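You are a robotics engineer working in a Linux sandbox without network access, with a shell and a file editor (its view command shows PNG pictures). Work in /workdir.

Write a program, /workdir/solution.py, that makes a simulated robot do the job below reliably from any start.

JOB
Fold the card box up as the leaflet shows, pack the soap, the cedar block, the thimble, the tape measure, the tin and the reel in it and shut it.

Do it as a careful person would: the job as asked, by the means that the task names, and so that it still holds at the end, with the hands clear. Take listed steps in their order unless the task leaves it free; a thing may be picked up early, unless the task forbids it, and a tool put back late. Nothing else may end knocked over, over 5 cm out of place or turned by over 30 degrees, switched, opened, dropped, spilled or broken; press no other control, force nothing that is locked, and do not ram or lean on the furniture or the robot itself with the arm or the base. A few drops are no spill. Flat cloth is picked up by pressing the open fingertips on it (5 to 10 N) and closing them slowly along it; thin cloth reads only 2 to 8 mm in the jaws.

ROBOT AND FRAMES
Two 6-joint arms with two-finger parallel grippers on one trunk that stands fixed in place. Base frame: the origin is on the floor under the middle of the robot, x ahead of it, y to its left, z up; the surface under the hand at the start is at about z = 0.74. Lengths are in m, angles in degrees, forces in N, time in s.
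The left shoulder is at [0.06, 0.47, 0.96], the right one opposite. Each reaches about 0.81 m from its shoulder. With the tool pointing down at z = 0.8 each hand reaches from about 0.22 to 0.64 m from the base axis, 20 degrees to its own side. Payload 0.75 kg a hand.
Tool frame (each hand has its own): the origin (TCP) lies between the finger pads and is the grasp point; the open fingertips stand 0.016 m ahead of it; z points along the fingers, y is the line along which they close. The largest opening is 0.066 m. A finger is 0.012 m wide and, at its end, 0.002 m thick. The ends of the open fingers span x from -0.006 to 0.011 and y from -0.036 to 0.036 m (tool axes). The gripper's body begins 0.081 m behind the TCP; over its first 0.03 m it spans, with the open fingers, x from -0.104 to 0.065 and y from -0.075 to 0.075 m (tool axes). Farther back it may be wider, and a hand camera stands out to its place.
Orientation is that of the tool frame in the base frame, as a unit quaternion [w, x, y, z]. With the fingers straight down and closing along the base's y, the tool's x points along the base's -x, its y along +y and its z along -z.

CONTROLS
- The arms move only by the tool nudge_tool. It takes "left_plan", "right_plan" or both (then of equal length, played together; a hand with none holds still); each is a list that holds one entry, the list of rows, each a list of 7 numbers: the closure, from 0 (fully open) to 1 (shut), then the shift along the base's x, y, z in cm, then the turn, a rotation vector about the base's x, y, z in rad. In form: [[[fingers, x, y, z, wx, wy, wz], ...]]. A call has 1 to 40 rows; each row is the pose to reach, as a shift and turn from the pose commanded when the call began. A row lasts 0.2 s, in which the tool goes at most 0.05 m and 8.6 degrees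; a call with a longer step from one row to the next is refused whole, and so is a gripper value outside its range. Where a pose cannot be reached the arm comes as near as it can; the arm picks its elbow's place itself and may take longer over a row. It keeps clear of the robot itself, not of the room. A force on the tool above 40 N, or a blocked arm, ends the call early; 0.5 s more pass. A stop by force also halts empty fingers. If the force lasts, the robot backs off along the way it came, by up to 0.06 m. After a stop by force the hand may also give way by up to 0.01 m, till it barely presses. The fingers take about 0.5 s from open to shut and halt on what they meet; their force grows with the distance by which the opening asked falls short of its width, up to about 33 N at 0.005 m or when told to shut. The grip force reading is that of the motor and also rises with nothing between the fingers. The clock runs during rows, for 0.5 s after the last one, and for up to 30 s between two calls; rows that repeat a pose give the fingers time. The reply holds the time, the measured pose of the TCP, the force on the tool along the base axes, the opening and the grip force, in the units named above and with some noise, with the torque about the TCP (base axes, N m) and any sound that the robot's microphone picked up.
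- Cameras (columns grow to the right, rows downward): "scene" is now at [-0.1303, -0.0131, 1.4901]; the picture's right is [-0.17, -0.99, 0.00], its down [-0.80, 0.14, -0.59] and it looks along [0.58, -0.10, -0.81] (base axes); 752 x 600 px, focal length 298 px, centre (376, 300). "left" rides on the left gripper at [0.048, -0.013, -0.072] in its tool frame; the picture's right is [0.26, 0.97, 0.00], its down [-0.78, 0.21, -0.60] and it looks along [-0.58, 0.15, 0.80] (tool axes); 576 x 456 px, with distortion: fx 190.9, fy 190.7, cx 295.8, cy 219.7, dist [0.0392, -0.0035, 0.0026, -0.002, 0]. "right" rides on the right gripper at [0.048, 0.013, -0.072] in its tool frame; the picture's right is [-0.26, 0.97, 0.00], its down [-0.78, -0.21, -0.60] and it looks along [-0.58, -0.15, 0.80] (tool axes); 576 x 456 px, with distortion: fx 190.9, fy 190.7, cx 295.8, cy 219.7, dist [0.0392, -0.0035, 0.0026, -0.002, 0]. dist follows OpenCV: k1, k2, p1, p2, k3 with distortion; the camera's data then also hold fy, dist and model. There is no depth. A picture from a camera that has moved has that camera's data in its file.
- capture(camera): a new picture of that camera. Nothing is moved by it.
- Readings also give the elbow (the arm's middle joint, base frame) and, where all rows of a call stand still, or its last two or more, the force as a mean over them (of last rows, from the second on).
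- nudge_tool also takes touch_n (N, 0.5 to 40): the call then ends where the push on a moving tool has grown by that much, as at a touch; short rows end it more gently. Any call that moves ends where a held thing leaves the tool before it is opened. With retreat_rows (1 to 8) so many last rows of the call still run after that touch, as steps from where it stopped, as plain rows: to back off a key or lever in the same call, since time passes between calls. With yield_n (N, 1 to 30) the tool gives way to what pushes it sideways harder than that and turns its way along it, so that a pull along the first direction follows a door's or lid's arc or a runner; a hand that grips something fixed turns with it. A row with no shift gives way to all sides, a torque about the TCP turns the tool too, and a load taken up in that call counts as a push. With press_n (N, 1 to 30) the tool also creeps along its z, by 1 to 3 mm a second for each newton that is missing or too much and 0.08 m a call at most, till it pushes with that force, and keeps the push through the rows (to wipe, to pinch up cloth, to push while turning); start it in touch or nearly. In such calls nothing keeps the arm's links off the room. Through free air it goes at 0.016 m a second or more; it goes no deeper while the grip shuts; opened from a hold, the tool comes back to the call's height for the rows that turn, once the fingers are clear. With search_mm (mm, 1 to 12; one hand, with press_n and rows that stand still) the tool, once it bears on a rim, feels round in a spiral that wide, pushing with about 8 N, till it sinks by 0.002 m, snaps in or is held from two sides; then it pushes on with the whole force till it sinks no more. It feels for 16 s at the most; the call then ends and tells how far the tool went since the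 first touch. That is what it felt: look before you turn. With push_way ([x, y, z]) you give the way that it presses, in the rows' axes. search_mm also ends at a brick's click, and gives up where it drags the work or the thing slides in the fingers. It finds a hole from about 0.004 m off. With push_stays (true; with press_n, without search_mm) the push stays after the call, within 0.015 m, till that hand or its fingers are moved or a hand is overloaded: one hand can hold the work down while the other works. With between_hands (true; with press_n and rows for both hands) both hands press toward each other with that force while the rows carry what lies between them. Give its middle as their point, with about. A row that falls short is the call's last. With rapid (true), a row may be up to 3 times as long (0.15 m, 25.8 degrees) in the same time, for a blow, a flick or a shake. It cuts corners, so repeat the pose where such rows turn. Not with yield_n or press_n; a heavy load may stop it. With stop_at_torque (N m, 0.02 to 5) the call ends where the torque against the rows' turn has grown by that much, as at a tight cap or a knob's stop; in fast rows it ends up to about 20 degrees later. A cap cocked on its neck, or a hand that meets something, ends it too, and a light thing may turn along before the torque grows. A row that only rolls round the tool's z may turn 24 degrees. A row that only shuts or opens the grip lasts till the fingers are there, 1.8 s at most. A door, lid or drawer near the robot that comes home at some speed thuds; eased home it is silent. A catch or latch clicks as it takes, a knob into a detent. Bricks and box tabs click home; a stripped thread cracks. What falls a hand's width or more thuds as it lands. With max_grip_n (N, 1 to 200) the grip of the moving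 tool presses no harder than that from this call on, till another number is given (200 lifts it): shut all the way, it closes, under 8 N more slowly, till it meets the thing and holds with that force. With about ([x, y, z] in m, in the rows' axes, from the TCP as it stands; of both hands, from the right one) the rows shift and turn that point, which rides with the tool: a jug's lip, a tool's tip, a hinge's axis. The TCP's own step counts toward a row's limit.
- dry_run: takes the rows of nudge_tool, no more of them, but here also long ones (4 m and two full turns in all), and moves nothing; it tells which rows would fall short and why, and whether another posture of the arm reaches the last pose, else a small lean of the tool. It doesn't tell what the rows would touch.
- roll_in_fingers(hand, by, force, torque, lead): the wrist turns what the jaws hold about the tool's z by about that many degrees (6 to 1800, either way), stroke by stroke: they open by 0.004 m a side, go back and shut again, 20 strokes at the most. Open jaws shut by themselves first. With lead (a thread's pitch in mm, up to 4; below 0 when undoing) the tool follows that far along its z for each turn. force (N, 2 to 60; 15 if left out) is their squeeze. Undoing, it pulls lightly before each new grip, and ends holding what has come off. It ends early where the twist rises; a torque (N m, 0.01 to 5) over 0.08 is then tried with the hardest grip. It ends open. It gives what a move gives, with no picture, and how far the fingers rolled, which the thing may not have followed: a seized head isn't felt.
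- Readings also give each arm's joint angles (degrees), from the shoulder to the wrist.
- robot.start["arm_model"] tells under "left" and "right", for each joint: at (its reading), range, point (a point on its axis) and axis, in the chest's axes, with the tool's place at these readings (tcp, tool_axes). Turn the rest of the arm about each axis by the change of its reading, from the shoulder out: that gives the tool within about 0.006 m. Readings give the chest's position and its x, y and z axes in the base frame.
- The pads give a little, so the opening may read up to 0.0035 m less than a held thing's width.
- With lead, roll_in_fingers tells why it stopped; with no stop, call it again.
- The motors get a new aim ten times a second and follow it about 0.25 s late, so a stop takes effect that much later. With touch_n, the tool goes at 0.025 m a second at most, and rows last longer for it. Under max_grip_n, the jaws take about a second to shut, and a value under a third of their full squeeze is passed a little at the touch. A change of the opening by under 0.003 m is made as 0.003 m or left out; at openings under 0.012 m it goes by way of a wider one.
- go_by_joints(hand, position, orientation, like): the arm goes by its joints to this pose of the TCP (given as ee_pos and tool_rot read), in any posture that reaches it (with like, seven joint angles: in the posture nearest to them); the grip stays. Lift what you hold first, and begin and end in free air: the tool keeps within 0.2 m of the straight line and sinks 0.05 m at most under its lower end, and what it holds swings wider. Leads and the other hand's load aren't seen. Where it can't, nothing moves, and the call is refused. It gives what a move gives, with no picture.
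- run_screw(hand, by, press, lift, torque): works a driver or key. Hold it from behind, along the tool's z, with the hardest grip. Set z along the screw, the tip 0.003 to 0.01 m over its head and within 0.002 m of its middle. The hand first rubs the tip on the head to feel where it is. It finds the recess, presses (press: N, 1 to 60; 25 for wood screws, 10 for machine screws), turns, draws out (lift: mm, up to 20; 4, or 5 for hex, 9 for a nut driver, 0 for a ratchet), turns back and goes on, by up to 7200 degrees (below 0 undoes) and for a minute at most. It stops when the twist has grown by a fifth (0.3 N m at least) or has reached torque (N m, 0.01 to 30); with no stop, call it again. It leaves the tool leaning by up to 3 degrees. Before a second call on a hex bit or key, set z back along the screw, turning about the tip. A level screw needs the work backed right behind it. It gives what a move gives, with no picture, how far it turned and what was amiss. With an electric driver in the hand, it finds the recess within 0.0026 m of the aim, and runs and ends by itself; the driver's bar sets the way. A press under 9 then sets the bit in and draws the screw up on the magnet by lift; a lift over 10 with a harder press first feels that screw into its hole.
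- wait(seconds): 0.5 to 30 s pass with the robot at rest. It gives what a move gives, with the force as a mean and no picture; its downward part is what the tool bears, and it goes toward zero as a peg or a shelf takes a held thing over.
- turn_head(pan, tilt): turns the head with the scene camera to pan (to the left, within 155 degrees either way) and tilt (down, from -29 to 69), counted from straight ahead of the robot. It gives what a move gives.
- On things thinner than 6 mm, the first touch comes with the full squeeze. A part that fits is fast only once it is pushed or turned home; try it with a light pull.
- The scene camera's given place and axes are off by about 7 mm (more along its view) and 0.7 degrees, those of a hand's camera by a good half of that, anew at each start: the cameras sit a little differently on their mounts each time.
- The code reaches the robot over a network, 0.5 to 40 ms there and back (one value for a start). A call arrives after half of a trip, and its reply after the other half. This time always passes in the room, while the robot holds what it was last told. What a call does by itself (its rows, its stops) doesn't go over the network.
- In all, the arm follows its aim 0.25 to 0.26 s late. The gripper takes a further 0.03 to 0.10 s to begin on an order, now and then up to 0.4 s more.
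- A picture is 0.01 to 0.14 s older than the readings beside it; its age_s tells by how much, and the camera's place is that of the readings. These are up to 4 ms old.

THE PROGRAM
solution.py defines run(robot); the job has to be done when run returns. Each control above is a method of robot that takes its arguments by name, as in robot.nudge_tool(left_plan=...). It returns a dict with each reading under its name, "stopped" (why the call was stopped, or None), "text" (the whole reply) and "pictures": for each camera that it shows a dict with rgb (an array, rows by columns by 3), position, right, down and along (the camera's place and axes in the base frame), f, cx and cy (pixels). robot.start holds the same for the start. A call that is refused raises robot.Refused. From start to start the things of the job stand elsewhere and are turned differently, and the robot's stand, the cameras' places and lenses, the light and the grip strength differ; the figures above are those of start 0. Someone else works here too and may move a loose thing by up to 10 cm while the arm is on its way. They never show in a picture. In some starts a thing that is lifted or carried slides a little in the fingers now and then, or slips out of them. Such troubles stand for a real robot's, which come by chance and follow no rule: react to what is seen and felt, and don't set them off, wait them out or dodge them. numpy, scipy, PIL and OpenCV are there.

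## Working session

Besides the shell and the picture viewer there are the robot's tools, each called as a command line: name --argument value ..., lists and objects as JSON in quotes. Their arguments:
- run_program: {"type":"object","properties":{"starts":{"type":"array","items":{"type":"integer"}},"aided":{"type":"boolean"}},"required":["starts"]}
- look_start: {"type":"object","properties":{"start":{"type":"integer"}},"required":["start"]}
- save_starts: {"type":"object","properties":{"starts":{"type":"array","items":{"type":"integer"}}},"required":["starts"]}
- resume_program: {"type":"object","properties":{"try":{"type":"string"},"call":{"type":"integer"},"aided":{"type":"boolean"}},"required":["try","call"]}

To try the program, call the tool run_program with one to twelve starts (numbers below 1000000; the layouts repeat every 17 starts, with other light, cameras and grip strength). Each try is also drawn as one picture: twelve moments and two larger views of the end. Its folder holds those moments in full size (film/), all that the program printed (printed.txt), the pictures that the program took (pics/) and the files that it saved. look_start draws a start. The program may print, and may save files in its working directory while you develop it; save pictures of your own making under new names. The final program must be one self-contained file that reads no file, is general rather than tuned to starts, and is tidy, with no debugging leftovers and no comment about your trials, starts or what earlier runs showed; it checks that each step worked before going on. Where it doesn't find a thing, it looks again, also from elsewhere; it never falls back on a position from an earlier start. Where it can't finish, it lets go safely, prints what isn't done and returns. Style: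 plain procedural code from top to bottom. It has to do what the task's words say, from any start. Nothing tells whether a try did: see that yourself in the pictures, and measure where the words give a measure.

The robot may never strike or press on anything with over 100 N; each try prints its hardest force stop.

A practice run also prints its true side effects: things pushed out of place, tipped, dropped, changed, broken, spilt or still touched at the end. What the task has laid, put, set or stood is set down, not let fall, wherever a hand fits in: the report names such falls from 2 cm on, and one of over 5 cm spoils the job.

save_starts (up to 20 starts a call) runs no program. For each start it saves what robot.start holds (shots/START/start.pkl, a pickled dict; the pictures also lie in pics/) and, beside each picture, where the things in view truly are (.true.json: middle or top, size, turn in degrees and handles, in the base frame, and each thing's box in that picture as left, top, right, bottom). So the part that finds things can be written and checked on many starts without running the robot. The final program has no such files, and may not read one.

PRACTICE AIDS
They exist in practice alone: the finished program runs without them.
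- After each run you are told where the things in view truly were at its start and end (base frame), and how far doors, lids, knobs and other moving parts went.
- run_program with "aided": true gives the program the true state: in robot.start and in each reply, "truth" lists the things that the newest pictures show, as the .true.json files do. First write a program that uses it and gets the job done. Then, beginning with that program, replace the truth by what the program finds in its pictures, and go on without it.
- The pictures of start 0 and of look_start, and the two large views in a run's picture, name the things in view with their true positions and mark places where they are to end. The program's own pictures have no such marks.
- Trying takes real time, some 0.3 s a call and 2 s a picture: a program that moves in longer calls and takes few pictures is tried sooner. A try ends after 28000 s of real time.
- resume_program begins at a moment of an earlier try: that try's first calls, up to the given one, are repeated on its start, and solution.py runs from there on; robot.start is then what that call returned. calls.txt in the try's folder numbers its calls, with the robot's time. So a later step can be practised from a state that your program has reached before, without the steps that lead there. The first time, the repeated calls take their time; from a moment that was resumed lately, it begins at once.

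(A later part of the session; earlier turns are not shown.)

View /workdir/dev/leaf.png

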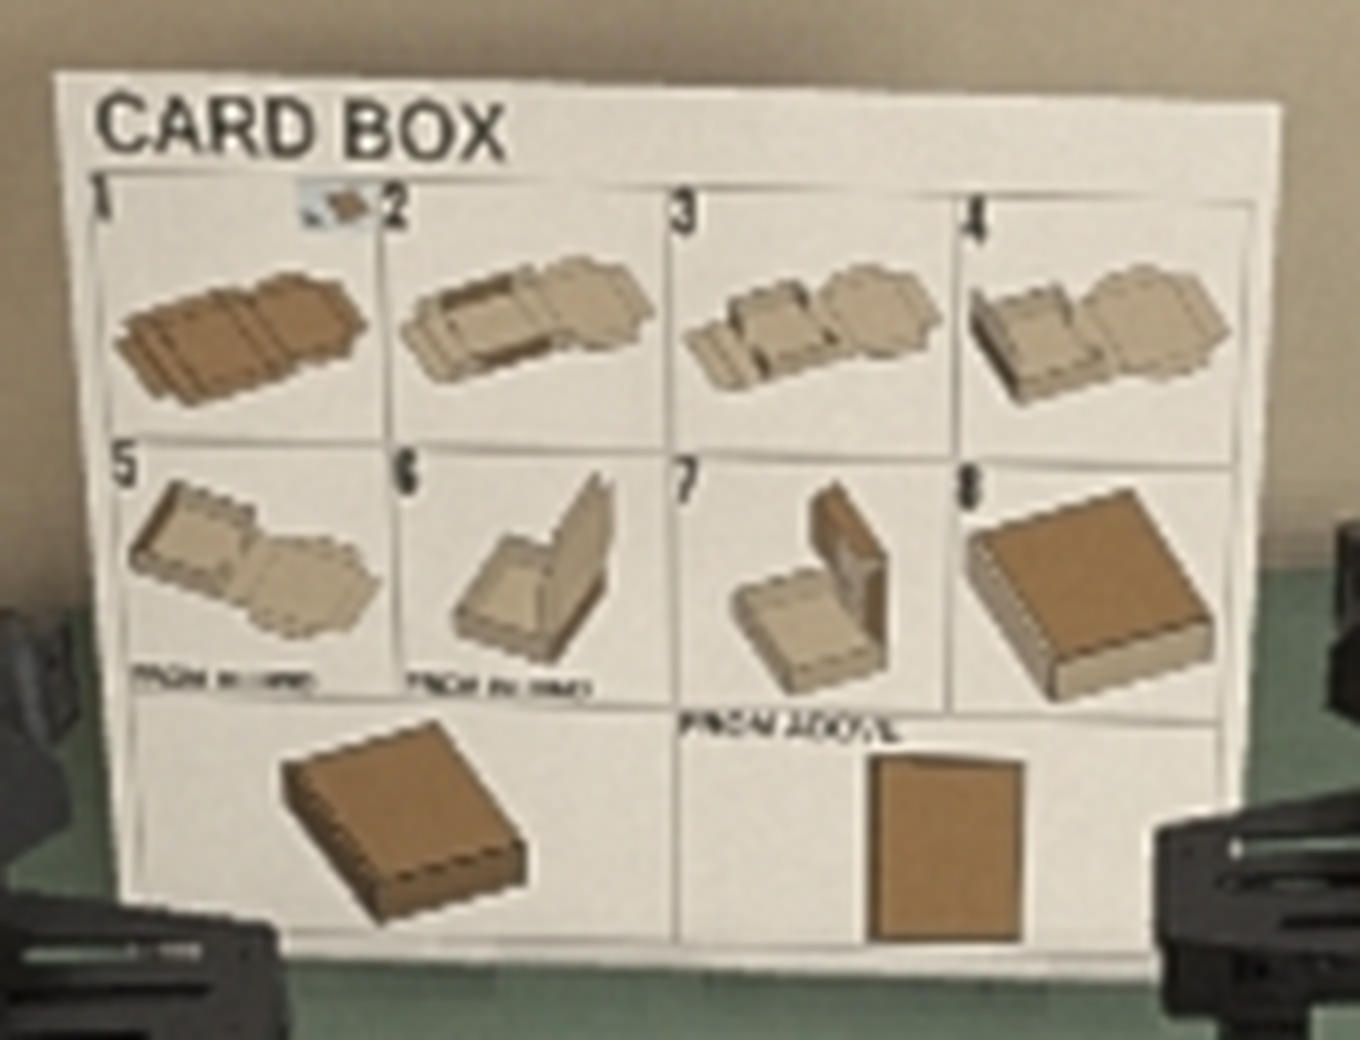

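```bash
cd /workdir; pip list 2>/dev/null | head -40; which gcc g++ cc; cat > dev/kin.py <<'EOF'
import pickle, numpy as np
from scipy.spatial.transform import Rotation as Rot
np.set_printoptions(precision=4,suppress=True,linewidth=150)
for st in [0,3,9]:
  s=pickle.load(open(f'shots/{st}/start.pkl','rb'))
  for h in ['left','right']:
    m=s['arm_model'][h]
    pts=np.array(m['point']); ax=np.array(m['axis']); tcp=np.array(m['tcp']); R=np.array(m['tool_axes']).T
    for j in [0,1,3,4,5,6]:
        a=ax[j]/np.linalg.norm(ax[j]); Q=Rot.from_rotvec(-a*np.radians(m['at'][j])).as_matrix(); p=pts[j].copy()
        pts[j+1:]=(pts[j+1:]-p)@Q.T+p; ax[j+1:]=ax[j+1:]@Q.T; tcp=Q@(tcp-p)+p; R=Q@R
    if st==0: print(h,pts,ax,R,sep='\n')
    print(tcp)
EOF
python3 dev/kin.py
```

```text
left
[[ 0.06    0.47   -0.048 ]
 [ 0.06    0.47   -0.    ]
 [ 0.06    0.47   -0.    ]
 [ 0.1195  0.47    0.3   ]
 [ 0.1195  0.47    0.5   ]
 [ 0.1196  0.47    0.6001]
 [ 0.1197  0.47    0.7048]]
[[ 0.      0.     -1.    ]
 [-0.      1.      0.    ]
 [ 0.      0.      0.    ]
 [-0.      1.      0.    ]
 [-0.0001  0.     -1.    ]
 [ 0.0001  1.     -0.    ]
 [-0.0001 -0.     -1.    ]]
[[ 1.      0.0008 -0.0007]
 [-0.0008  1.      0.    ]
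 [ 0.0007  0.      1.    ]]
[0.1195 0.4699 0.7998]
right
[[ 0.06   -0.47   -0.0481]
 [ 0.06   -0.47   -0.    ]
 [ 0.06   -0.47   -0.    ]
 [ 0.1196 -0.4699  0.3   ]
 [ 0.1196 -0.47    0.5001]
 [ 0.1196 -0.47    0.6   ]
 [ 0.1196 -0.47    0.7048]]
[[ 0.      0.      1.    ]
 [-0.      1.      0.    ]
 [ 0.      0.      0.    ]
 [-0.      1.      0.    ]
 [-0.      0.      1.0001]
 [-0.0001  1.     -0.    ]
 [ 0.0001  0.      1.    ]]
[[ 1.     -0.0009 -0.0007]
 [ 0.0009  1.      0.    ]
 [ 0.0007  0.      1.    ]]
[ 0.1195 -0.47    0.7998]
[0.1194 0.4699 0.7997]
[ 0.1195 -0.4701  0.7997]
[0.1195 0.47   0.7998]
[ 0.1193 -0.4699  0.7998]which: no gcc in (/usr/local/sbin:/usr/local/bin:/usr/sbin:/usr/bin:/sbin:/bin)
which: no g++ in (/usr/local/sbin:/usr/local/bin:/usr/sbin:/usr/bin:/sbin:/bin)
which: no cc in (/usr/local/sbin:/usr/local/bin:/usr/sbin:/usr/bin:/sbin:/bin)
```

```bash
cd /workdir; cat > solution.py <<'EOF'
import numpy as np, os, sys, time
from scipy.spatial.transform import Rotation as Rot
def quat(R):
    x,y,z,w=Rot.from_matrix(R).as_quat(); return [w,x,y,z]
def run(robot):
    print(os.getcwd(), os.listdir('.'), [a for a in dir(robot) if not a.startswith('_')])
    r=robot.nudge_tool(left_plan=[[[0,0,0,1,0,0,0]]])
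    print(r['text']); print(list(r.keys()), list(r['pictures'].keys()))
    # camera looking ahead at the leaflet
    z=np.array([0.95,0.25,-0.15]); z/=np.linalg.norm(z)
    x=np.array([0,0,1.0]); x-=z*(x@z); x/=np.linalg.norm(x)
    R=np.c_[x,np.cross(z,x),z]
    try:
        r=robot.go_by_joints(hand='right',position=[0.60,-0.07,0.95],orientation=quat(R)); print(r['text'])
    except robot.Refused as e: print('REF',e)
    r=robot.capture(camera='right'); print(r['text'])
    r=robot.capture(camera='scene')
    r=robot.dry_run(right_plan=[[[0,0,0,0,0,0,0],[0,50,0,0,0,0,0]]]); print(r)
EOF
```

```text
(no output)
```

run_program --starts '[9]' --aided true

```text
start 9: the program ran to its end; ended at 4 s after 5 calls; force stops 0; side effects: none; picture: runs/003_start9/film.png
truly, at the start (base frame, m): card box middle [0.477, -0.007, 0.741], turned 171.0 degrees; soap middle [0.47, 0.279, 0.75], turned -73.0 degrees; card box inside top [0.476, -0.009, 0.743], turned 171.0 degrees; cedar block middle [0.652, -0.227, 0.749], turned 110.0 degrees; thimble middle [0.511, -0.423, 0.751], turned 9.0 degrees; tape measure middle [0.599, -0.387, 0.748], turned 6.0 degrees; tin middle [0.652, 0.231, 0.749], turned 102.0 degrees; reel middle [0.55, 0.23, 0.752], turned 82.0 degrees; card box right lid wing middle [0.335, -0.197, 0.741], turned to 0.0 degrees (shut 90.0, open 0.0); card box lid middle [0.445, -0.211, 0.741], turned to -0.0 degrees (shut 90.0, open 0.0); card box lid flap middle [0.43, -0.306, 0.741], turned to 0.0 degrees (shut 90.0, open 0.0); card box right back ear middle [0.342, -0.093, 0.741], turned to 0.0 degrees (shut 90.0, open 0.0); card box back wall middle [0.46, -0.112, 0.741], turned to -0.0 degrees (shut 90.0, open 0.0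); card box left lid wing middle [0.554, -0.231, 0.741], turned to 0.0 degrees (shut 90.0, open 0.0); card box right side middle [0.357, 0.011, 0.741], turned to 0.0 degrees (shut 90.0, open 0.0); card box left back ear middle [0.58, -0.13, 0.741], turned to 0.0 degrees (shut 90.0, open 0.0)
truly, at the end (base frame, m): card box middle [0.477, -0.007, 0.741], turned 171.0 degrees; soap middle [0.47, 0.279, 0.75], turned -73.0 degrees; card box inside top [0.476, -0.009, 0.743], turned 171.0 degrees; thimble middle [0.511, -0.423, 0.751], turned 9.0 degrees; tape measure middle [0.599, -0.387, 0.748], turned 6.0 degrees; tin middle [0.652, 0.231, 0.749], turned 102.0 degrees; reel middle [0.55, 0.23, 0.752], turned 82.0 degrees; card box left side middle [0.596, -0.026, 0.741], turned to 0.0 degrees (shut 90.0, open 0.0); card box left back ear middle [0.58, -0.13, 0.741], turned to 0.0 degrees (shut 90.0, open 0.0); card box back wall middle [0.46, -0.112, 0.741], turned to -0.0 degrees (shut 90.0, open 0.0); card box left front ear middle [0.612, 0.08, 0.741], turned to -0.0 degrees (shut 90.0, open 0.0); card box left lid wing middle [0.554, -0.231, 0.741], turned to 0.0 degrees (shut 90.0, open 0.0); leaflet middle [0.855, -0.075, 0.873], turned -97.0 degrees; card box front wall middle [0.493, 0.097, 0.741], turned to -0.0 degrees (shut 90.0, open 0.0); card box lid middle [0.445, -0.211, 0.741], turned to -0.0 degrees (shut 90.0, open 0.0); card box wall top middle [0.497, 0.124, 0.741], turned to -0.0 degrees (shut 90.0, open 0.0)
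truly, parts that move: card box right lid wing turns from 90 (shut) to 0 (open) degrees: 0 at the start, 0 to 0 on the way, 0 at the end; card box lid turns from 90 (shut) to 0 (open) degrees: -0 at the start, -0 to -0 on the way, -0 at the end; card box lid flap turns from 90 (shut) to 0 (open) degrees: 0 at the start, 0 to 0 on the way, 0 at the end; card box right back ear turns from 90 (shut) to 0 (open) degrees: 0 at the start, 0 to 0 on the way, 0 at the end; card box back wall turns from 90 (shut) to 0 (open) degrees: -0 at the start, -0 to -0 on the way, -0 at the end; card box left lid wing turns from 90 (shut) to 0 (open) degrees: 0 at the start, 0 to 0 on the way, 0 at the end; card box right side turns from 90 (shut) to 0 (open) degrees: 0 at the start, 0 to 0 on the way, 0 at the end; card box left back ear turns from 90 (shut) to 0 (open) degrees: 0 at the start, 0 to 0 on the way, 0 at the end
soap', 'centre': [0.47, 0.279, 0.75], 'size': [0.058, 0.036, 0.02], 'yaw': -73.0, 'tilt': 0, 'foot_top_z': [0.74, 0.76]}, {'name': 'card box inside', 'top': [0.476, -0.009, 0.743], 'size': [0.166, 0.126], 'yaw': 171.0}, {'name': 'thimble', 'centre': [0.511, -0.423, 0.751], 'size': [0.019, 0.019, 0.023], 'yaw': 9.0, 'tilt': 0, 'foot_top_z': [0.74, 0.763]}, {'name': 'tape measure', 'centre': [0.599, -0.387, 0.748], 'size': [0.05, 0.046, 0.017], 'yaw': 6.0, 'tilt': 0, 'foot_top_z': [0.74, 0.757]}, {'name': 'tin', 'centre': [0.652, 0.231, 0.749], 'size': [0.042, 0.042, 0.019], 'yaw': 102.0, 'tilt': 0, 'foot_top_z': [0.74, 0.759]}, {'name': 'reel', 'centre': [0.55, 0.23, 0.752], 'size': [0.03, 0.03, 0.024], 'yaw': 82.0, 'tilt': 0, 'foot_top_z': [0.74, 0.764]}, {'name': 'card box left side', 'centre': [0.596, -0.026, 0.741], 'moves': 'turns', 'axis': [-0.15, -0.99, 0.0],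 'pivot': [0.572, -0.022, 0.741], 'now': 0.0, 'shut_open': [90.0, 0.0]}, {'name': 'card box left back ear', 'centre': [0.58, -0.13, 0.741], 'handles': [[0.567, -0.149, 0.741]], 'moves': 'turns', 'axis': [-0.99, 0.15, 0.0], 'pivot': [0.585, -0.103, 0.741], 'now': 0.0, 'shut_open': [90.0, 0.0]}, {'name': 'card box back wall', 'centre': [0.46, -0.112, 0.741], 'moves': 'turns', 'axis': [-0.99, 0.15, 0.0], 'pivot': [0.464, -0.088, 0.741], 'now': -0.0, 'shut_open': [90.0, 0.0]}, {'name': 'card box left front ear', 'centre': [0.612, 0.08, 0.741], 'handles': [[0.606, 0.104, 0.741]], 'moves': 'turns', 'axis': [0.99, -0.15, 0.0], 'pivot': [0.609, 0.051, 0.741], 'now': -0.0, 'shut_open': [90.0, 0.0]}, {'name': 'card box left lid wing', 'centre': [0.554, -0.231, 0.741], 'handles': [[0.565, -0.244, 0.741]], 'moves': 'turns', 'axis': [-0.15, -0.99, 0.0], 'pivot': [0.536, -0.225, 0.741], 'now': 0.0, 'shut_open': [90.0, 0.0]}, {'name': 'leaflet', 'centre': [0.855, -0.075, 0.873], 'size': [0.42, 0.193, 0.265], 'yaw': -97.0, 'tilt': 0, 'foot_top_z': [0.74, 1.005]}, {'name': 'card box front wall', 'centre': [0.493, 0.097, 0.741], 'moves': 'turns', 'axis': [0.99, -0.15, 0.0], 'pivot': [0.489, 0.073, 0.741], 'now': -0.0, 'shut_open': [90.0, 0.0]}, {'name': 'card box lid', 'centre': [0.445, -0.211, 0.741], 'moves': 'turns', 'axis': [-0.99, 0.15, 0.0], 'pivot': [0.457, -0.135, 0.741], 'now': -0.0, 'shut_open': [90.0, 0.0]}, {'name': 'card box wall top', 'centre': [0.497, 0.124, 0.741], 'moves': 'turns', 'axis': [0.99, -0.15, 0.0], 'pivot': [0.497, 0.121, 0.741], 'now': -0.0, 'shut_open': [90.0, 0.0]}], 'pictures': {}}
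```

```bash
cd /workdir; ls -R runs/003_start9; cut -c1-900 runs/003_start9/printed.txt | grep -v "^truth"; cat runs/003_start9/calls.txt | cut -c1-300; python3 -c "
from PIL import Image
import glob
f=sorted(glob.glob('runs/003_start9/pics/*right.png'))[-1]
Image.open(f).resize((1440,1140),Image.LANCZOS).save('dev/v.png')"
```

```text
runs/003_start9:
calls.txt
film
film.png
pics
printed.txt
solution.py

runs/003_start9/film:
00_0s.png
01_0s.png
02_0s.png
03_4s.png
04_4s.png
05_4s.png
06_4s.png
07_4s.png
08_4s.png
09_4s.png
10_4s.png
11_4s.png

runs/003_start9/pics:
000_left.json
000_left.png
000_right.json
000_right.png
000_scene.json
000_scene.png
003_right.json
003_right.png
004_scene.json
004_scene.png
/workdir/runs/003_start9 ['.link', 'solution.py', 'printed.txt', 'pics'] ['Refused', 'start']
clock: 0.8
left_ee_pos: [0.3409, 0.6976, 1.0489]
left_tool_rot: [-0.014, -0.002, 1.0, -0.01]
left_force: [-0.6, -1.1, -1.0]
left_wrist_torque: [0.06, -0.04, 0.02]
left_grip_width: 0.066
left_finger_force: 0.1
left_joint angles: [-39.0, 1.7, 0.0, 90.1, -0.1, 90.2, -38.8]
left_elbow: [0.113, 0.5132, 1.2582]
right_ee_pos: [0.3554, -0.2195, 1.0206]
right_tool_rot: [-0.005, -0.002, 1.0, -0.004]
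right_force: [1.5, 1.0, 1.4]
right_wrist_torque: [-0.01, 0.04, 0.03]
right_grip_width: 0.066
right_finger_force: 0.1
right_joint angles: [40.3, 6.3, 0.0, 89.7, 0.1, 84.8, 40.0]
right_elbow: [0.1301, -0.4112, 1.2521]
left joints allow a turn about the tool's z of: [130.0, -210.0]
chest position: [0.0, 0.0, 0.9599]
chest axes: [[1.0, 0.0, 0.0], [0.0, 1.0, 0.0], [0.0, 0.0, 1.0]]
head pan, tilt: [-6.6, 56.9]
['stopped', 'text', 'clock', 'left_ee_pos', 'left_tool_rot', 'left_force', 'left_wrist_torque', 'left_grip_width', 'left_finger_force', 'left_joint angles', 'left_elbow', 'right_ee_pos', 'right_tool_rot', 'right_force', 'right_wrist_torque', 'right_grip_width', 'right_finger_force', 'right_joint angles', 'right_elbow', "left joints allow a turn about the tool's z of", 'chest position', 'chest axes', 'head pan, tilt', 'truth', 'pictures'] []
clock: 3.9
left_ee_pos: [0.3411, 0.6982, 1.0508]
left_tool_rot: [-0.013, -0.002, 1.0, -0.009]
left_force: [-1.5, -0.6, -0.9]
left_wrist_torque: [-0.02, -0.03, -0.01]
left_grip_width: 0.066
left_finger_force: 0.0
left_joint angles: [-39.0, 1.7, 0.0, 89.7, -0.1, 90.4, -38.8]
left_elbow: [0.113, 0.5132, 1.2582]
right_ee_pos: [0.5992, -0.0747, 0.9359]
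right_tool_rot: [-0.08, 0.761, 0.094, 0.636]
right_force: [-1.4, -1.9, 1.1]
right_wrist_torque: [0.04, -0.01, -0.04]
right_grip_width: 0.066
right_finger_force: 0.1
right_joint angles: [44.9, 42.1, 0.0, 82.6, -123.9, 37.3, -43.8]
right_elbow: [0.2342, -0.2971, 1.1429]
chest position: [0.0, 0.0, 0.9599]
chest axes: [[1.0, 0.0, 0.0], [0.0, 1.0, 0.0], [0.0, 0.0, 1.0]]
head pan, tilt: [-6.6, 56.9]
taken
{'stopped': None, 'text': 'right hand would fall short: row 2 (row 2: joint 2 at its end (1 is at the shoulder); short by 0.36 m and 0.0 degrees; no clear posture reaches the last pose from here)', 'right hand would fall short': 'row 2 (row 2: joint 2 at its end (1 is at the shoulder); short by 0.36 m and 0.0 degrees; no clear posture reaches the last pose from here)', 'truth': [{'name': 'card box', 'centre': [0.477, -0.007, 0.741], 'size': [0.193, 0.163, 0.003], 'yaw': 171.0, 'tilt': 0, 'foot_top_z': [0.74, 0.743]}, {'name': 'soap', 'centre': [0.47, 0.279, 0.75], 'size': [0.058, 0.036, 0.02], 'yaw': -73.0, 'tilt': 0, 'foot_top_z': [0.74, 0.76]}, {'name': 'card box inside', 'top': [0.476, -0.009, 0.743], 'size': [0.166, 0.126], 'yaw': 171.0}, {'name': 'thimble', 'centre': [0.511, -0.423, 0.751], 'size': [0.019, 0.019, 0.023], 'yaw': 9.0, 'tilt': 0, 'foot_top_z': [0.74, 0.763]}, {'name': 
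1 0.8 s nudge_tool
2 3.9 s go_by_joints
3 3.9 s capture
4 4.0 s capture
5 4.0 s dry_run
```

View /workdir/dev/v.png

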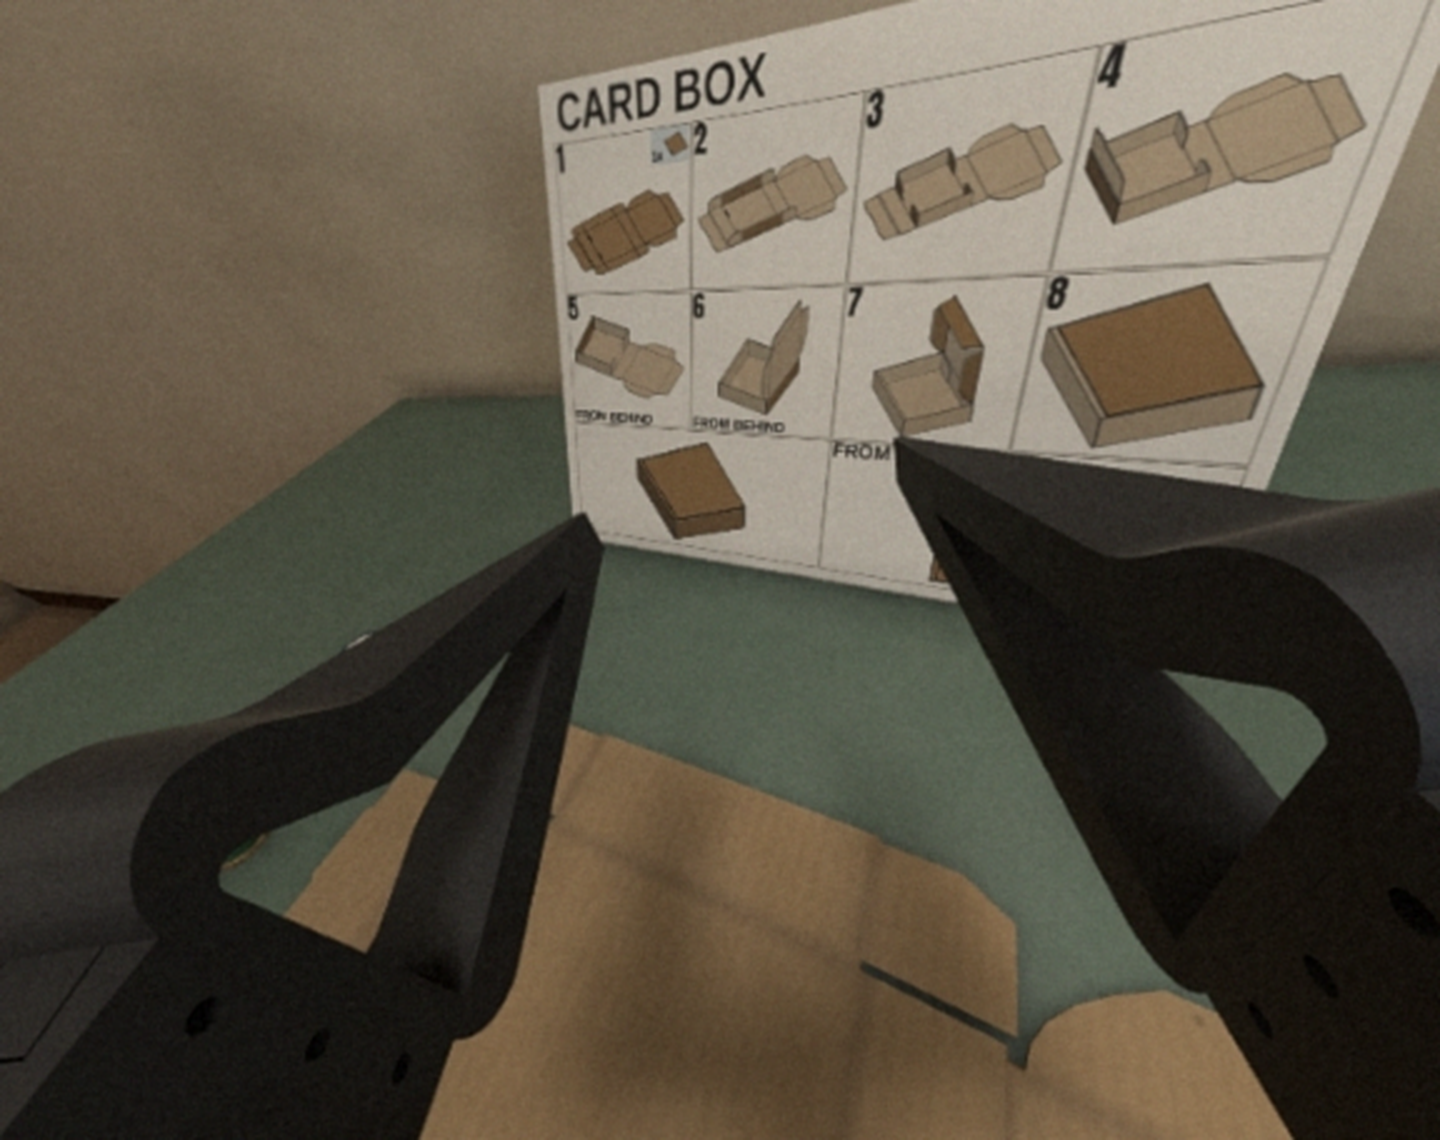

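```bash
cd /workdir; cat > dev/rect.py <<'EOF'
import pickle, json, numpy as np, cv2
def truth(i):
    T={}
    for c in ['scene','left','right']:
        for t in json.load(open(f'shots/{i}/pics/000_{c}.true.json'))['things']: T[t['name']]=t
    return T
def proj(p,P):
    d=P-p['position']; z=d@p['along']
    return np.stack([p['cx']+p['f']*(d@p['right'])/z-.5,p['cy']+p['f']*(d@p['down'])/z-.5],-1)
res=0.0005
X,Y=np.meshgrid(np.arange(-0.18,0.18,res),np.arange(-0.22,0.36,res),indexing='ij')
ims=[]
for i in [9,11,2,10,13,14,15,16,4,12,1]:
    s=pickle.load(open(f'shots/{i}/start.pkl','rb')); T=truth(i); b=T['card box']; y=np.radians(b['yaw'])
    P=np.stack([b['centre'][0]+X*np.cos(y)-Y*np.sin(y),b['centre'][1]+X*np.sin(y)+Y*np.cos(y),0*X+0.743],-1)
    p=s['pictures']['scene']; uv=proj(p,P).astype(np.float32)
    ims.append(cv2.remap(p['rgb'],uv[...,0],uv[...,1],cv2.INTER_CUBIC).astype(np.float32))
def feat(im): 
    return cv2.GaussianBlur(np.clip((im[...,0]-im[...,1])/(im.sum(-1)+20)*10,-.3,.6),(0,0),3)
ref=feat(ims[1]); Ws=[]
for im in ims:
    W=np.eye(3,dtype=np.float32)
    for sg in [15,3]:
        _,W=cv2.findTransformECC(cv2.GaussianBlur(ref,(0,0),sg),cv2.GaussianBlur(feat(im),(0,0),sg),W,cv2.MOTION_HOMOGRAPHY,(3,60,1e-6),None,1)
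    Ws.append(W)
Wm=np.mean(Ws,0)
out=[cv2.warpPerspective(im,W@np.linalg.inv(Wm),im.shape[1::-1],flags=cv2.INTER_CUBIC|cv2.WARP_INVERSE_MAP) for im,W in zip(ims,Ws)]
m=np.median([o/np.median(o[250:450,400:500])*130 for o in out],0)
m=np.clip(m+1.5*(m-cv2.GaussianBlur(m,(0,0),5)),0,255).astype(np.uint8)
np.save('dev/mean.npy',m)
m=cv2.resize(m,None,fx=1.4,fy=1.4,interpolation=cv2.INTER_CUBIC)
for v in np.arange(-0.2,0.36,0.05): 
    u=int((v+0.22)/res*1.4); cv2.line(m,(u,0),(u,15),(255,255,255)); cv2.putText(m,'%.2f'%v,(u,28),0,.45,(255,255,255))
for v in np.arange(-0.15,0.18,0.05): 
    u=int((v+0.18)/res*1.4); cv2.line(m,(0,u),(15,u),(255,255,255)); cv2.putText(m,'%.2f'%v,(18,u),0,.45,(255,255,255))
cv2.imwrite('dev/v.png',m[...,::-1])
EOF
python3 dev/rect.py
```

```text
(no output)
```

View /workdir/dev/v.png

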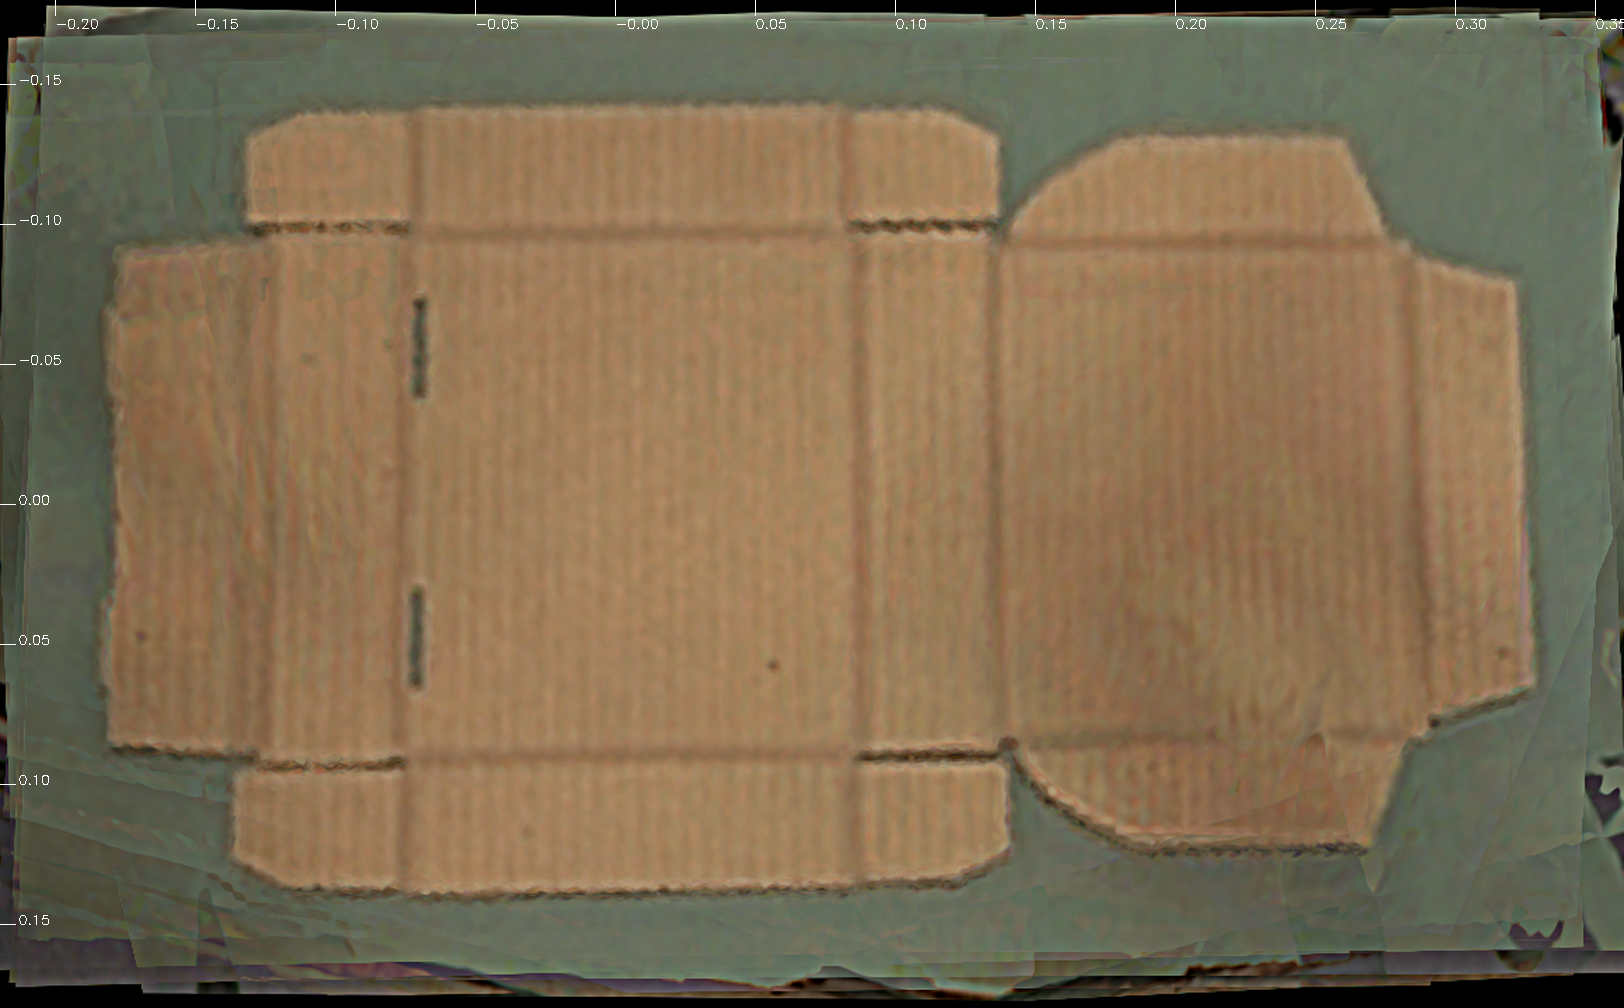

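```bash
cd /workdir; cat > dev/lib0.py <<'EOF'
import numpy as np, pickle, cv2
from scipy.spatial.transform import Rotation as Rot
np.set_printoptions(precision=4,suppress=True,linewidth=170)
S={}
LOG=[]
def unit(v): v=np.asarray(v,float); return v/np.linalg.norm(v)
def rot(v): return Rot.from_rotvec(v).as_matrix()
def rvec(R): return Rot.from_matrix(R).as_rotvec()
def quat(R):
    x,y,z,w=Rot.from_matrix(R).as_quat(); return [w,x,y,z]
def mat(q): return Rot.from_quat([q[1],q[2],q[3],q[0]]).as_matrix()
def frame(z,x):
    z=unit(z); x=np.asarray(x,float); x=unit(x-z*(x@z)); return np.c_[x,np.cross(z,x),z]
def log(*a):
    S['f'].write(' '.join(str(x) for x in a)+'\n'); S['f'].flush()
def begin(robot,cmd=None):
    S['robot']=robot; S['r']=robot.start; S['f']=open('log.txt','w'); S['n']=0
    S['cmd']={}; S['grip']={}
    for h in ('left','right'):
        p,R=read(h); S['cmd'][h]=(p+[0,0,0.005],R); S['grip'][h]=round(1-robot.start[h+'_grip_width']/0.066,2)
    S['T']={t['name']:t for t in robot.start.get('truth',[])}
def call(name,**k):
    r=getattr(S['robot'],name)(**k); S['n']+=1
    if 'clock' in r and 'left_ee_pos' in r: S['r']=r
    for t in r.get('truth',[]): S['T'][t['name']]=t
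    if r.get('stopped'): log('STOP',S['n'],r['stopped'])
    for l in r['text'].split('\n'):
        if 'sound' in l or 'short' in l or 'heard' in l: log('   !',S['n'],l)
    return r
def read(h): return np.array(S['r'][h+'_ee_pos']),mat(S['r'][h+'_tool_rot'])
def force(h): return np.array(S['r'][h+'_force'])
def jump(h,p,R,**k):
    r=call('go_by_joints',hand=h,position=list(map(float,p)),orientation=quat(R),**k); S['cmd'][h]=(np.array(p,float),R); return r
def move(paths,step=0.02,turn=6,hold=0,**k):
    """paths: hand -> list of (p,R,grip); equal lengths"""
    cur={h:S['cmd'][h]+(S['grip'][h],) for h in paths}; rows={h:[] for h in paths}
    for i in range(len(next(iter(paths.values())))):
        nxt={h:tuple(cur[h][j] if paths[h][i][j] is None else paths[h][i][j] for j in range(3)) for h in paths}
        n=max(1,*[int(np.ceil(max(np.linalg.norm(nxt[h][0]-cur[h][0])/step,np.degrees(np.linalg.norm(rvec(nxt[h][1]@cur[h][1].T)))/turn)-1e-6)) for h in paths])
        for h in paths:
            w=rvec(nxt[h][1]@cur[h][1].T)
            for t in np.arange(1,n+1)/n: rows[h].append((cur[h][0]+t*(np.array(nxt[h][0])-cur[h][0]),rot(t*w)@cur[h][1],nxt[h][2]))
            cur[h]=rows[h][-1]
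    for h in paths: rows[h]+=[rows[h][-1]]*hold
    N=len(rows[h])
    for a in range(0,N,40):
        kw={h+'_plan':[[[float(g),*map(float,100*(p-S['cmd'][h][0])),*map(float,rvec(R@S['cmd'][h][1].T))] for p,R,g in rows[h][a:a+40]]] for h in paths}
        r=call('nudge_tool',**kw,**k)
        for h in paths:
            p,R,g=rows[h][a:a+40][-1]; S['cmd'][h]=(p,R); S['grip'][h]=g
        if r['stopped']: break
    return r
def go(h,p=None,R=None,g=None,**k): return move({h:[(None if p is None else np.array(p,float),R,g)]},**k)
def rel(h,d,**k): return go(h,S['cmd'][h][0]+d,**k)
def snap(cam,tag=''):
    r=call('capture',camera=cam); p=r['pictures'][cam]
    LOG.append(dict(cam=cam,tag=tag,n=S['n'],pic={k:v for k,v in p.items()},r={k:v for k,v in S['r'].items() if k not in('pictures','text','truth')},truth=r.get('truth'),cmd=dict(S['cmd'])))
    return p
def status(h,tag=''):
    p,R=read(h); c,C=S['cmd'][h]
    log(S['n'],tag,h,'p',p,'err mm',np.round(1000*(p-c),1),'deg',np.round(np.degrees(rvec(R@C.T)),1),'F',force(h),'w',S['r'][h+'_grip_width'])
def angles(tag=''):
    T=LOG[-1]['truth']
    log(S['n'],tag,'; '.join('%s %.0f'%(t['name'][9:],t['now']) for t in T if 'now' in t and 'card' in t['name']),[ (t['centre'],t['yaw'],t['tilt']) for t in T if t['name']=='card box'])
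def end():
    pickle.dump(LOG,open('log.pkl','wb'))
EOF
cat > dev/mk.sh <<'EOF'
#!/bin/bash
# mk.sh libs... : concatenates into solution.py
cd /workdir/dev; cat "$@" > ../solution.py
EOF
chmod +x dev/mk.sh
cat > dev/e1.py <<'EOF'
def run(robot):
    begin(robot)
    c=np.array(S['T']['card box']['centre'])
    for h,s in (('left',1),('right',-1)):
        home=np.array([0.33,0.42*s,0.98]); Rd=frame([0,0,-1],[-1,0,0])
        jump(h,home,Rd); status(h)
    snap('scene')
    for h,s in (('left',1),('right',-1)):
        home=np.array([0.33,0.42*s,0.98]); Rd=frame([0,0,-1],[-1,0,0])
        for p,z,x in [((.36,.10,.92),(0,0,-1),(-1,s,0)),((.36,.10,.84),(0,0,-1),(-1,s,0)),((.36,.10,.84),(0,0,-1),(-1,0,0)),((.36,.10,.84),(0,0,-1),(0,s,0)),
                      ((.42,.10,.84),(0,0,-1),(1,s,0)),((.45,.05,.82),(0,-.6*s,-1),(1,0,0)),((.50,.03,.82),(0.3,-1*s,-1),(1,0,0)),((.52,.05,.80),(0,-.6*s,-1),(0,s,0)),
                      ((.42,.05,.80),(0,-.6*s,-1),(0,s,0)),((.32,.05,.80),(0,-.6*s,-1),(0,s,0)),((.32,.0,.82),(0.3,-.6*s,-1),(-1,0,0)),((.42,-.03,.82),(0.6,-.6*s,-1),(-1,-s*.5,0)),
                      ((.36,.10,.84),(0,0,-1),(-1,s,0))]:
            go(h,np.array(p)*[1,s,1],frame(z,x),step=0.04,turn=8,hold=2); status(h); snap(h)
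        go(h,home,Rd,step=0.04,turn=8)
    end()
EOF
dev/mk.sh lib0.py e1.py
```

```text
(no output)
```

run_program --starts '[7]' --aided true

```text
start 7: the program ran to its end; ended at 63 s after 57 calls; force stops 0; side effects: none; picture: runs/004_start7/film.png
truly, at the start (base frame, m): card box middle [0.451, 0.01, 0.741], turned -174.0 degrees; soap middle [0.57, 0.316, 0.75], turned -145.0 degrees; card box inside top [0.451, 0.009, 0.743], turned -174.0 degrees; cedar block middle [0.404, -0.362, 0.749], turned -159.0 degrees; thimble middle [0.612, -0.432, 0.751], turned -69.0 degrees; tape measure middle [0.283, -0.286, 0.748], turned -47.0 degrees; tin middle [0.456, 0.268, 0.749], turned 136.0 degrees; reel middle [0.378, 0.354, 0.752], turned -112.0 degrees; card box inner wall middle [0.434, 0.17, 0.741], turned to 0.0 degrees (shut 90.0, open 0.0); card box wall top middle [0.437, 0.143, 0.741], turned to -0.0 degrees (shut 90.0, open 0.0); card box front wall middle [0.44, 0.116, 0.741], turned to -0.0 degrees (shut 90.0, open 0.0); card box right front ear middle [0.32, 0.104, 0.741], turned to -0.0 degrees (shut 90.0, open 0.0); card box right side middle [0.331, -0.003, 0.741], turned to 0.0 degrees (shut 90.0, open 0.0); card box left front ear middle [0.559, 0.13, 0.741], turned to -0.0 degrees (shut 90.0, open 0.0); card box right back ear middle [0.343, -0.107, 0.741], turned to 0.0 degrees (shut 90.0, open 0.0); card box left side middle [0.571, 0.024, 0.741], turned to 0.0 degrees (shut 90.0, open 0.0)
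truly, at the end (base frame, m): card box middle [0.451, 0.01, 0.741], turned -174.0 degrees; soap middle [0.57, 0.316, 0.75], turned -145.0 degrees; card box inside top [0.451, 0.009, 0.743], turned -174.0 degrees; cedar block middle [0.404, -0.362, 0.749], turned -159.0 degrees; thimble middle [0.612, -0.432, 0.751], turned -69.0 degrees; tape measure middle [0.283, -0.286, 0.748], turned -47.0 degrees; tin middle [0.456, 0.268, 0.749], turned 136.0 degrees; reel middle [0.378, 0.354, 0.752], turned -112.0 degrees; card box right lid wing middle [0.364, -0.21, 0.741], turned to 0.0 degrees (shut 90.0, open 0.0); card box lid flap middle [0.484, -0.29, 0.741], turned to 0.0 degrees (shut 90.0, open 0.0); card box lid middle [0.474, -0.195, 0.741], turned to 0.0 degrees (shut 90.0, open 0.0); card box inner wall middle [0.434, 0.17, 0.741], turned to 0.0 degrees (shut 90.0, open 0.0); card box wall top middle [0.437, 0.143, 0.741], turned to -0.0 degrees (shut 90.0, open 0.0); card box right back ear middle [0.343, -0.107, 0.741], turned to 0.0 degrees (shut 90.0, open 0.0); card box right front ear middle [0.32, 0.104, 0.741], turned to -0.0 degrees (shut 90.0, open 0.0); card box front wall middle [0.44, 0.116, 0.741], turned to -0.0 degrees (shut 90.0, open 0.0)
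truly, parts that move: card box inner wall turns from 90 (shut) to 0 (open) degrees: 0 at the start, 0 to 0 on the way, 0 at the end; card box wall top turns from 90 (shut) to 0 (open) degrees: -0 at the start, -0 to -0 on the way, -0 at the end; card box front wall turns from 90 (shut) to 0 (open) degrees: -0 at the start, -0 to -0 on the way, -0 at the end; card box right front ear turns from 90 (shut) to 0 (open) degrees: -0 at the start, -0 to -0 on the way, -0 at the end; card box right side turns from 90 (shut) to 0 (open) degrees: 0 at the start, 0 to 0 on the way, 0 at the end; card box left front ear turns from 90 (shut) to 0 (open) degrees: -0 at the start, -0 to -0 on the way, -0 at the end; card box right back ear turns from 90 (shut) to 0 (open) degrees: 0 at the start, 0 to 0 on the way, 0 at the end; card box left side turns from 90 (shut) to 0 (open) degrees: 0 at the start, 0 to 0 on the way, 0 at the end
```

```bash
cd /workdir; cat runs/004_start7/log.txt; cat > dev/sheet.py <<'EOF'
import sys,glob,os
from PIL import Image, ImageDraw
def last(): return sorted(glob.glob('/workdir/runs/*'))[-1]
# sheet.py run pattern cols scale [crop] [a:b]
run=sys.argv[1]; run=last() if run=='-' else glob.glob(f'/workdir/runs/{run}*')[0]
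fs=[f for f in sorted(glob.glob(f'{run}/pics/*{sys.argv[2]}*.png')) if not os.path.basename(f).startswith('000')] if sys.argv[2]!='film' else sorted(glob.glob(f'{run}/film/*.png'))
cols=int(sys.argv[3]); sc=float(sys.argv[4])
crop=tuple(map(int,sys.argv[5].split(','))) if len(sys.argv)>5 and sys.argv[5]!='-' else None
if len(sys.argv)>6:
    fs=eval(f'fs[{sys.argv[6]}]') if ':' in sys.argv[6] else [fs[int(i)] for i in sys.argv[6].split(',')]
ims=[Image.open(f).convert('RGB') for f in fs]
if crop: ims=[i.crop(crop) if 'scene' in f or 'film' in f or sys.argv[2] in('left','right') else i for i,f in zip(ims,fs)]
w,h=int(ims[0].width*sc),int(ims[0].height*sc)
W=Image.new('RGB',(w*cols,h*((len(ims)+cols-1)//cols)))
for j,(im,f) in enumerate(zip(ims,fs)):
    im=im.resize((w,h),Image.LANCZOS).point(lambda v:255*(v/255)**0.7); ImageDraw.Draw(im).text((3,3),os.path.basename(f)[:-4],fill=(255,255,0)); W.paste(im,(w*(j%cols),h*(j//cols)))
W.save('/workdir/dev/v.png'); print(len(fs),W.size)
EOF
python3 dev/sheet.py - left 4 0.7 - :12
```

```text
1  left p [0.3298 0.419  0.9753] err mm [-0.2 -1.  -4.7] deg [0.2 1.1 0.2] F [ 2.2 -1.3  0.2] w 0.0659
2  right p [ 0.3298 -0.4188  0.9751] err mm [-0.2  1.2 -4.9] deg [-0.3  1.   0.1] F [2.6 1.5 0.1] w 0.0659
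4  left p [0.3528 0.1014 0.9115] err mm [-7.2  1.4 -8.5] deg [1.1 0.8 0.3] F [-1.1  2.1 -0.5] w 0.0659
6  left p [0.356  0.0992 0.8376] err mm [-4.  -0.8 -2.4] deg [0.5 0.4 0.2] F [-0.1 -0.3  0.5] w 0.0659
8  left p [0.357  0.1007 0.8354] err mm [-3.   0.7 -4.6] deg [ 0.5  0.3 -0.5] F [ 0.9 -1.   0.2] w 0.0659
10  left p [0.3573 0.1028 0.8338] err mm [-2.7  2.8 -6.2] deg [0.9 0.4 0.6] F [ 0.3 -0.4  0.8] w 0.0659
12  left p [0.4141 0.1025 0.83  ] err mm [ -5.9   2.5 -10. ] deg [1.  0.8 0. ] F [-1.8  1.4 -0.4] w 0.0659
14  left p [0.4448 0.054  0.8109] err mm [-5.2  4.  -9.1] deg [ 1.4  0.9 -0. ] F [-2.6  1.6  1. ] w 0.0659
   ! 16 left hand out of reach, approached as far as the arm can: row 3 (row 3: joint 6 at its end (1 is at the shoulder); short by 0.016 m and 6.0 degrees)
16  left p [0.4807 0.0362 0.8119] err mm [-19.3   6.2  -8.1] deg [ 5.6  4.1 -2.5] F [-0.6 -0.2  1.7] w 0.0659
18  left p [0.4997 0.0588 0.7886] err mm [-20.3   8.8 -11.4] deg [-2.6  4.9 -3. ] F [-2.5  2.   1.2] w 0.0659
20  left p [0.3996 0.0597 0.7789] err mm [-20.4   9.7 -21.1] deg [-2.2  5.6 -2.6] F [ 2.5 -2.3 -1.7] w 0.0659
22  left p [0.3012 0.0598 0.7813] err mm [-18.8   9.8 -18.7] deg [-2.3  5.  -2.5] F [ 0.4 -1.9 -1.1] w 0.0659
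   ! 24 left hand out of reach, approached as far as the arm can: row 12 (row 12: the arm can't take that pose from this posture; short by 0.003 m and 6.0 degrees)
24  left p [0.3021 0.0191 0.8004] err mm [-17.9  19.1 -19.6] deg [-2.6 -5.2 -4.8] F [ 0.7  0.  -0.8] w 0.0659
26  left p [ 0.398  -0.015   0.8078] err mm [-22.   15.  -12.2] deg [-0.3 -7.5 -4.3] F [-1.3  2.3  1.6] w 0.0659
   ! 28 left hand out of reach, approached as far as the arm can: row 3 (row 3: joint 4 at its end (1 is at the shoulder); short by 0.006 m and 4.0 degrees)
28  left p [0.3857 0.013  0.8011] err mm [ 25.7 -87.  -38.9] deg [-37.7  -7.2  49.6] F [ 1.9 -2.9 -2. ] w 0.0659
31  right p [ 0.3583 -0.1076  0.9105] err mm [-1.7 -7.6 -9.5] deg [-1.2  1.1 -0.4] F [-2.3 -2.9 -0.7] w 0.0659
33  right p [ 0.3606 -0.103   0.8347] err mm [ 0.6 -3.  -5.3] deg [-0.6  0.5 -0.3] F [0.6 0.  1.7] w 0.0659
35  right p [ 0.3598 -0.1033  0.8334] err mm [-0.2 -3.3 -6.6] deg [-0.7  0.5  0.1] F [0.2 0.8 0.1] w 0.0659
37  right p [ 0.359  -0.104   0.8327] err mm [-1.  -4.  -7.3] deg [-0.8  0.6 -0.8] F [-1.8  0.1  0.9] w 0.0659
39  right p [ 0.4136 -0.1038  0.8301] err mm [-6.4 -3.8 -9.9] deg [-1.1  1.  -0.1] F [-4.3 -1.6  0.2] w 0.0659
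41  right p [ 0.4416 -0.0537  0.8092] err mm [ -8.4  -3.7 -10.8] deg [-1.2  1.1 -0.1] F [-2.6 -1.6  0.6] w 0.0659
   ! 43 right hand out of reach, approached as far as the arm can: row 3 (row 3: joint 6 at its end (1 is at the shoulder); short by 0.018 m and 6.0 degrees)
43  right p [ 0.4789 -0.0386  0.8123] err mm [-21.1  -8.6  -7.7] deg [-5.7  4.   2.8] F [-1.5 -1.7  0.5] w 0.0659
45  right p [ 0.4969 -0.0607  0.7883] err mm [-23.1 -10.7 -11.7] deg [3.1 5.  3.4] F [-2.7 -2.   1. ] w 0.0659
47  right p [ 0.3994 -0.0645  0.7837] err mm [-20.6 -14.5 -16.3] deg [2.5 5.5 2.5] F [ 3.1  2.  -1.9] w 0.0659
49  right p [ 0.3006 -0.0591  0.7861] err mm [-19.4  -9.1 -13.9] deg [2.6 5.1 2.7] F [ 1.9  2.9 -1.5] w 0.0659
   ! 51 right hand out of reach, approached as far as the arm can: row 12 (row 12: the arm can't take that pose from this posture; short by 0.003 m and 6.0 degrees)
51  right p [ 0.3021 -0.0224  0.7993] err mm [-17.9 -22.4 -20.7] deg [ 2.3 -5.4  4.3] F [ 1.3 -0.1 -1. ] w 0.0659
53  right p [0.4006 0.0129 0.8059] err mm [-19.4 -17.1 -14.1] deg [ 0.2 -7.5  3.6] F [-0.3 -2.5  1.3] w 0.0659
   ! 55 right hand out of reach, approached as far as the arm can: row 3 (row 3: joint 4 at its end (1 is at the shoulder); short by 0.005 m and 3.0 degrees)
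55  right p [ 0.3853 -0.015   0.803 ] err mm [ 25.3  85.  -37. ] deg [ 37.1  -7.8 -47.8] F [ 0.3  3.4 -1.4] w 0.0659
12 (1612, 957)
```

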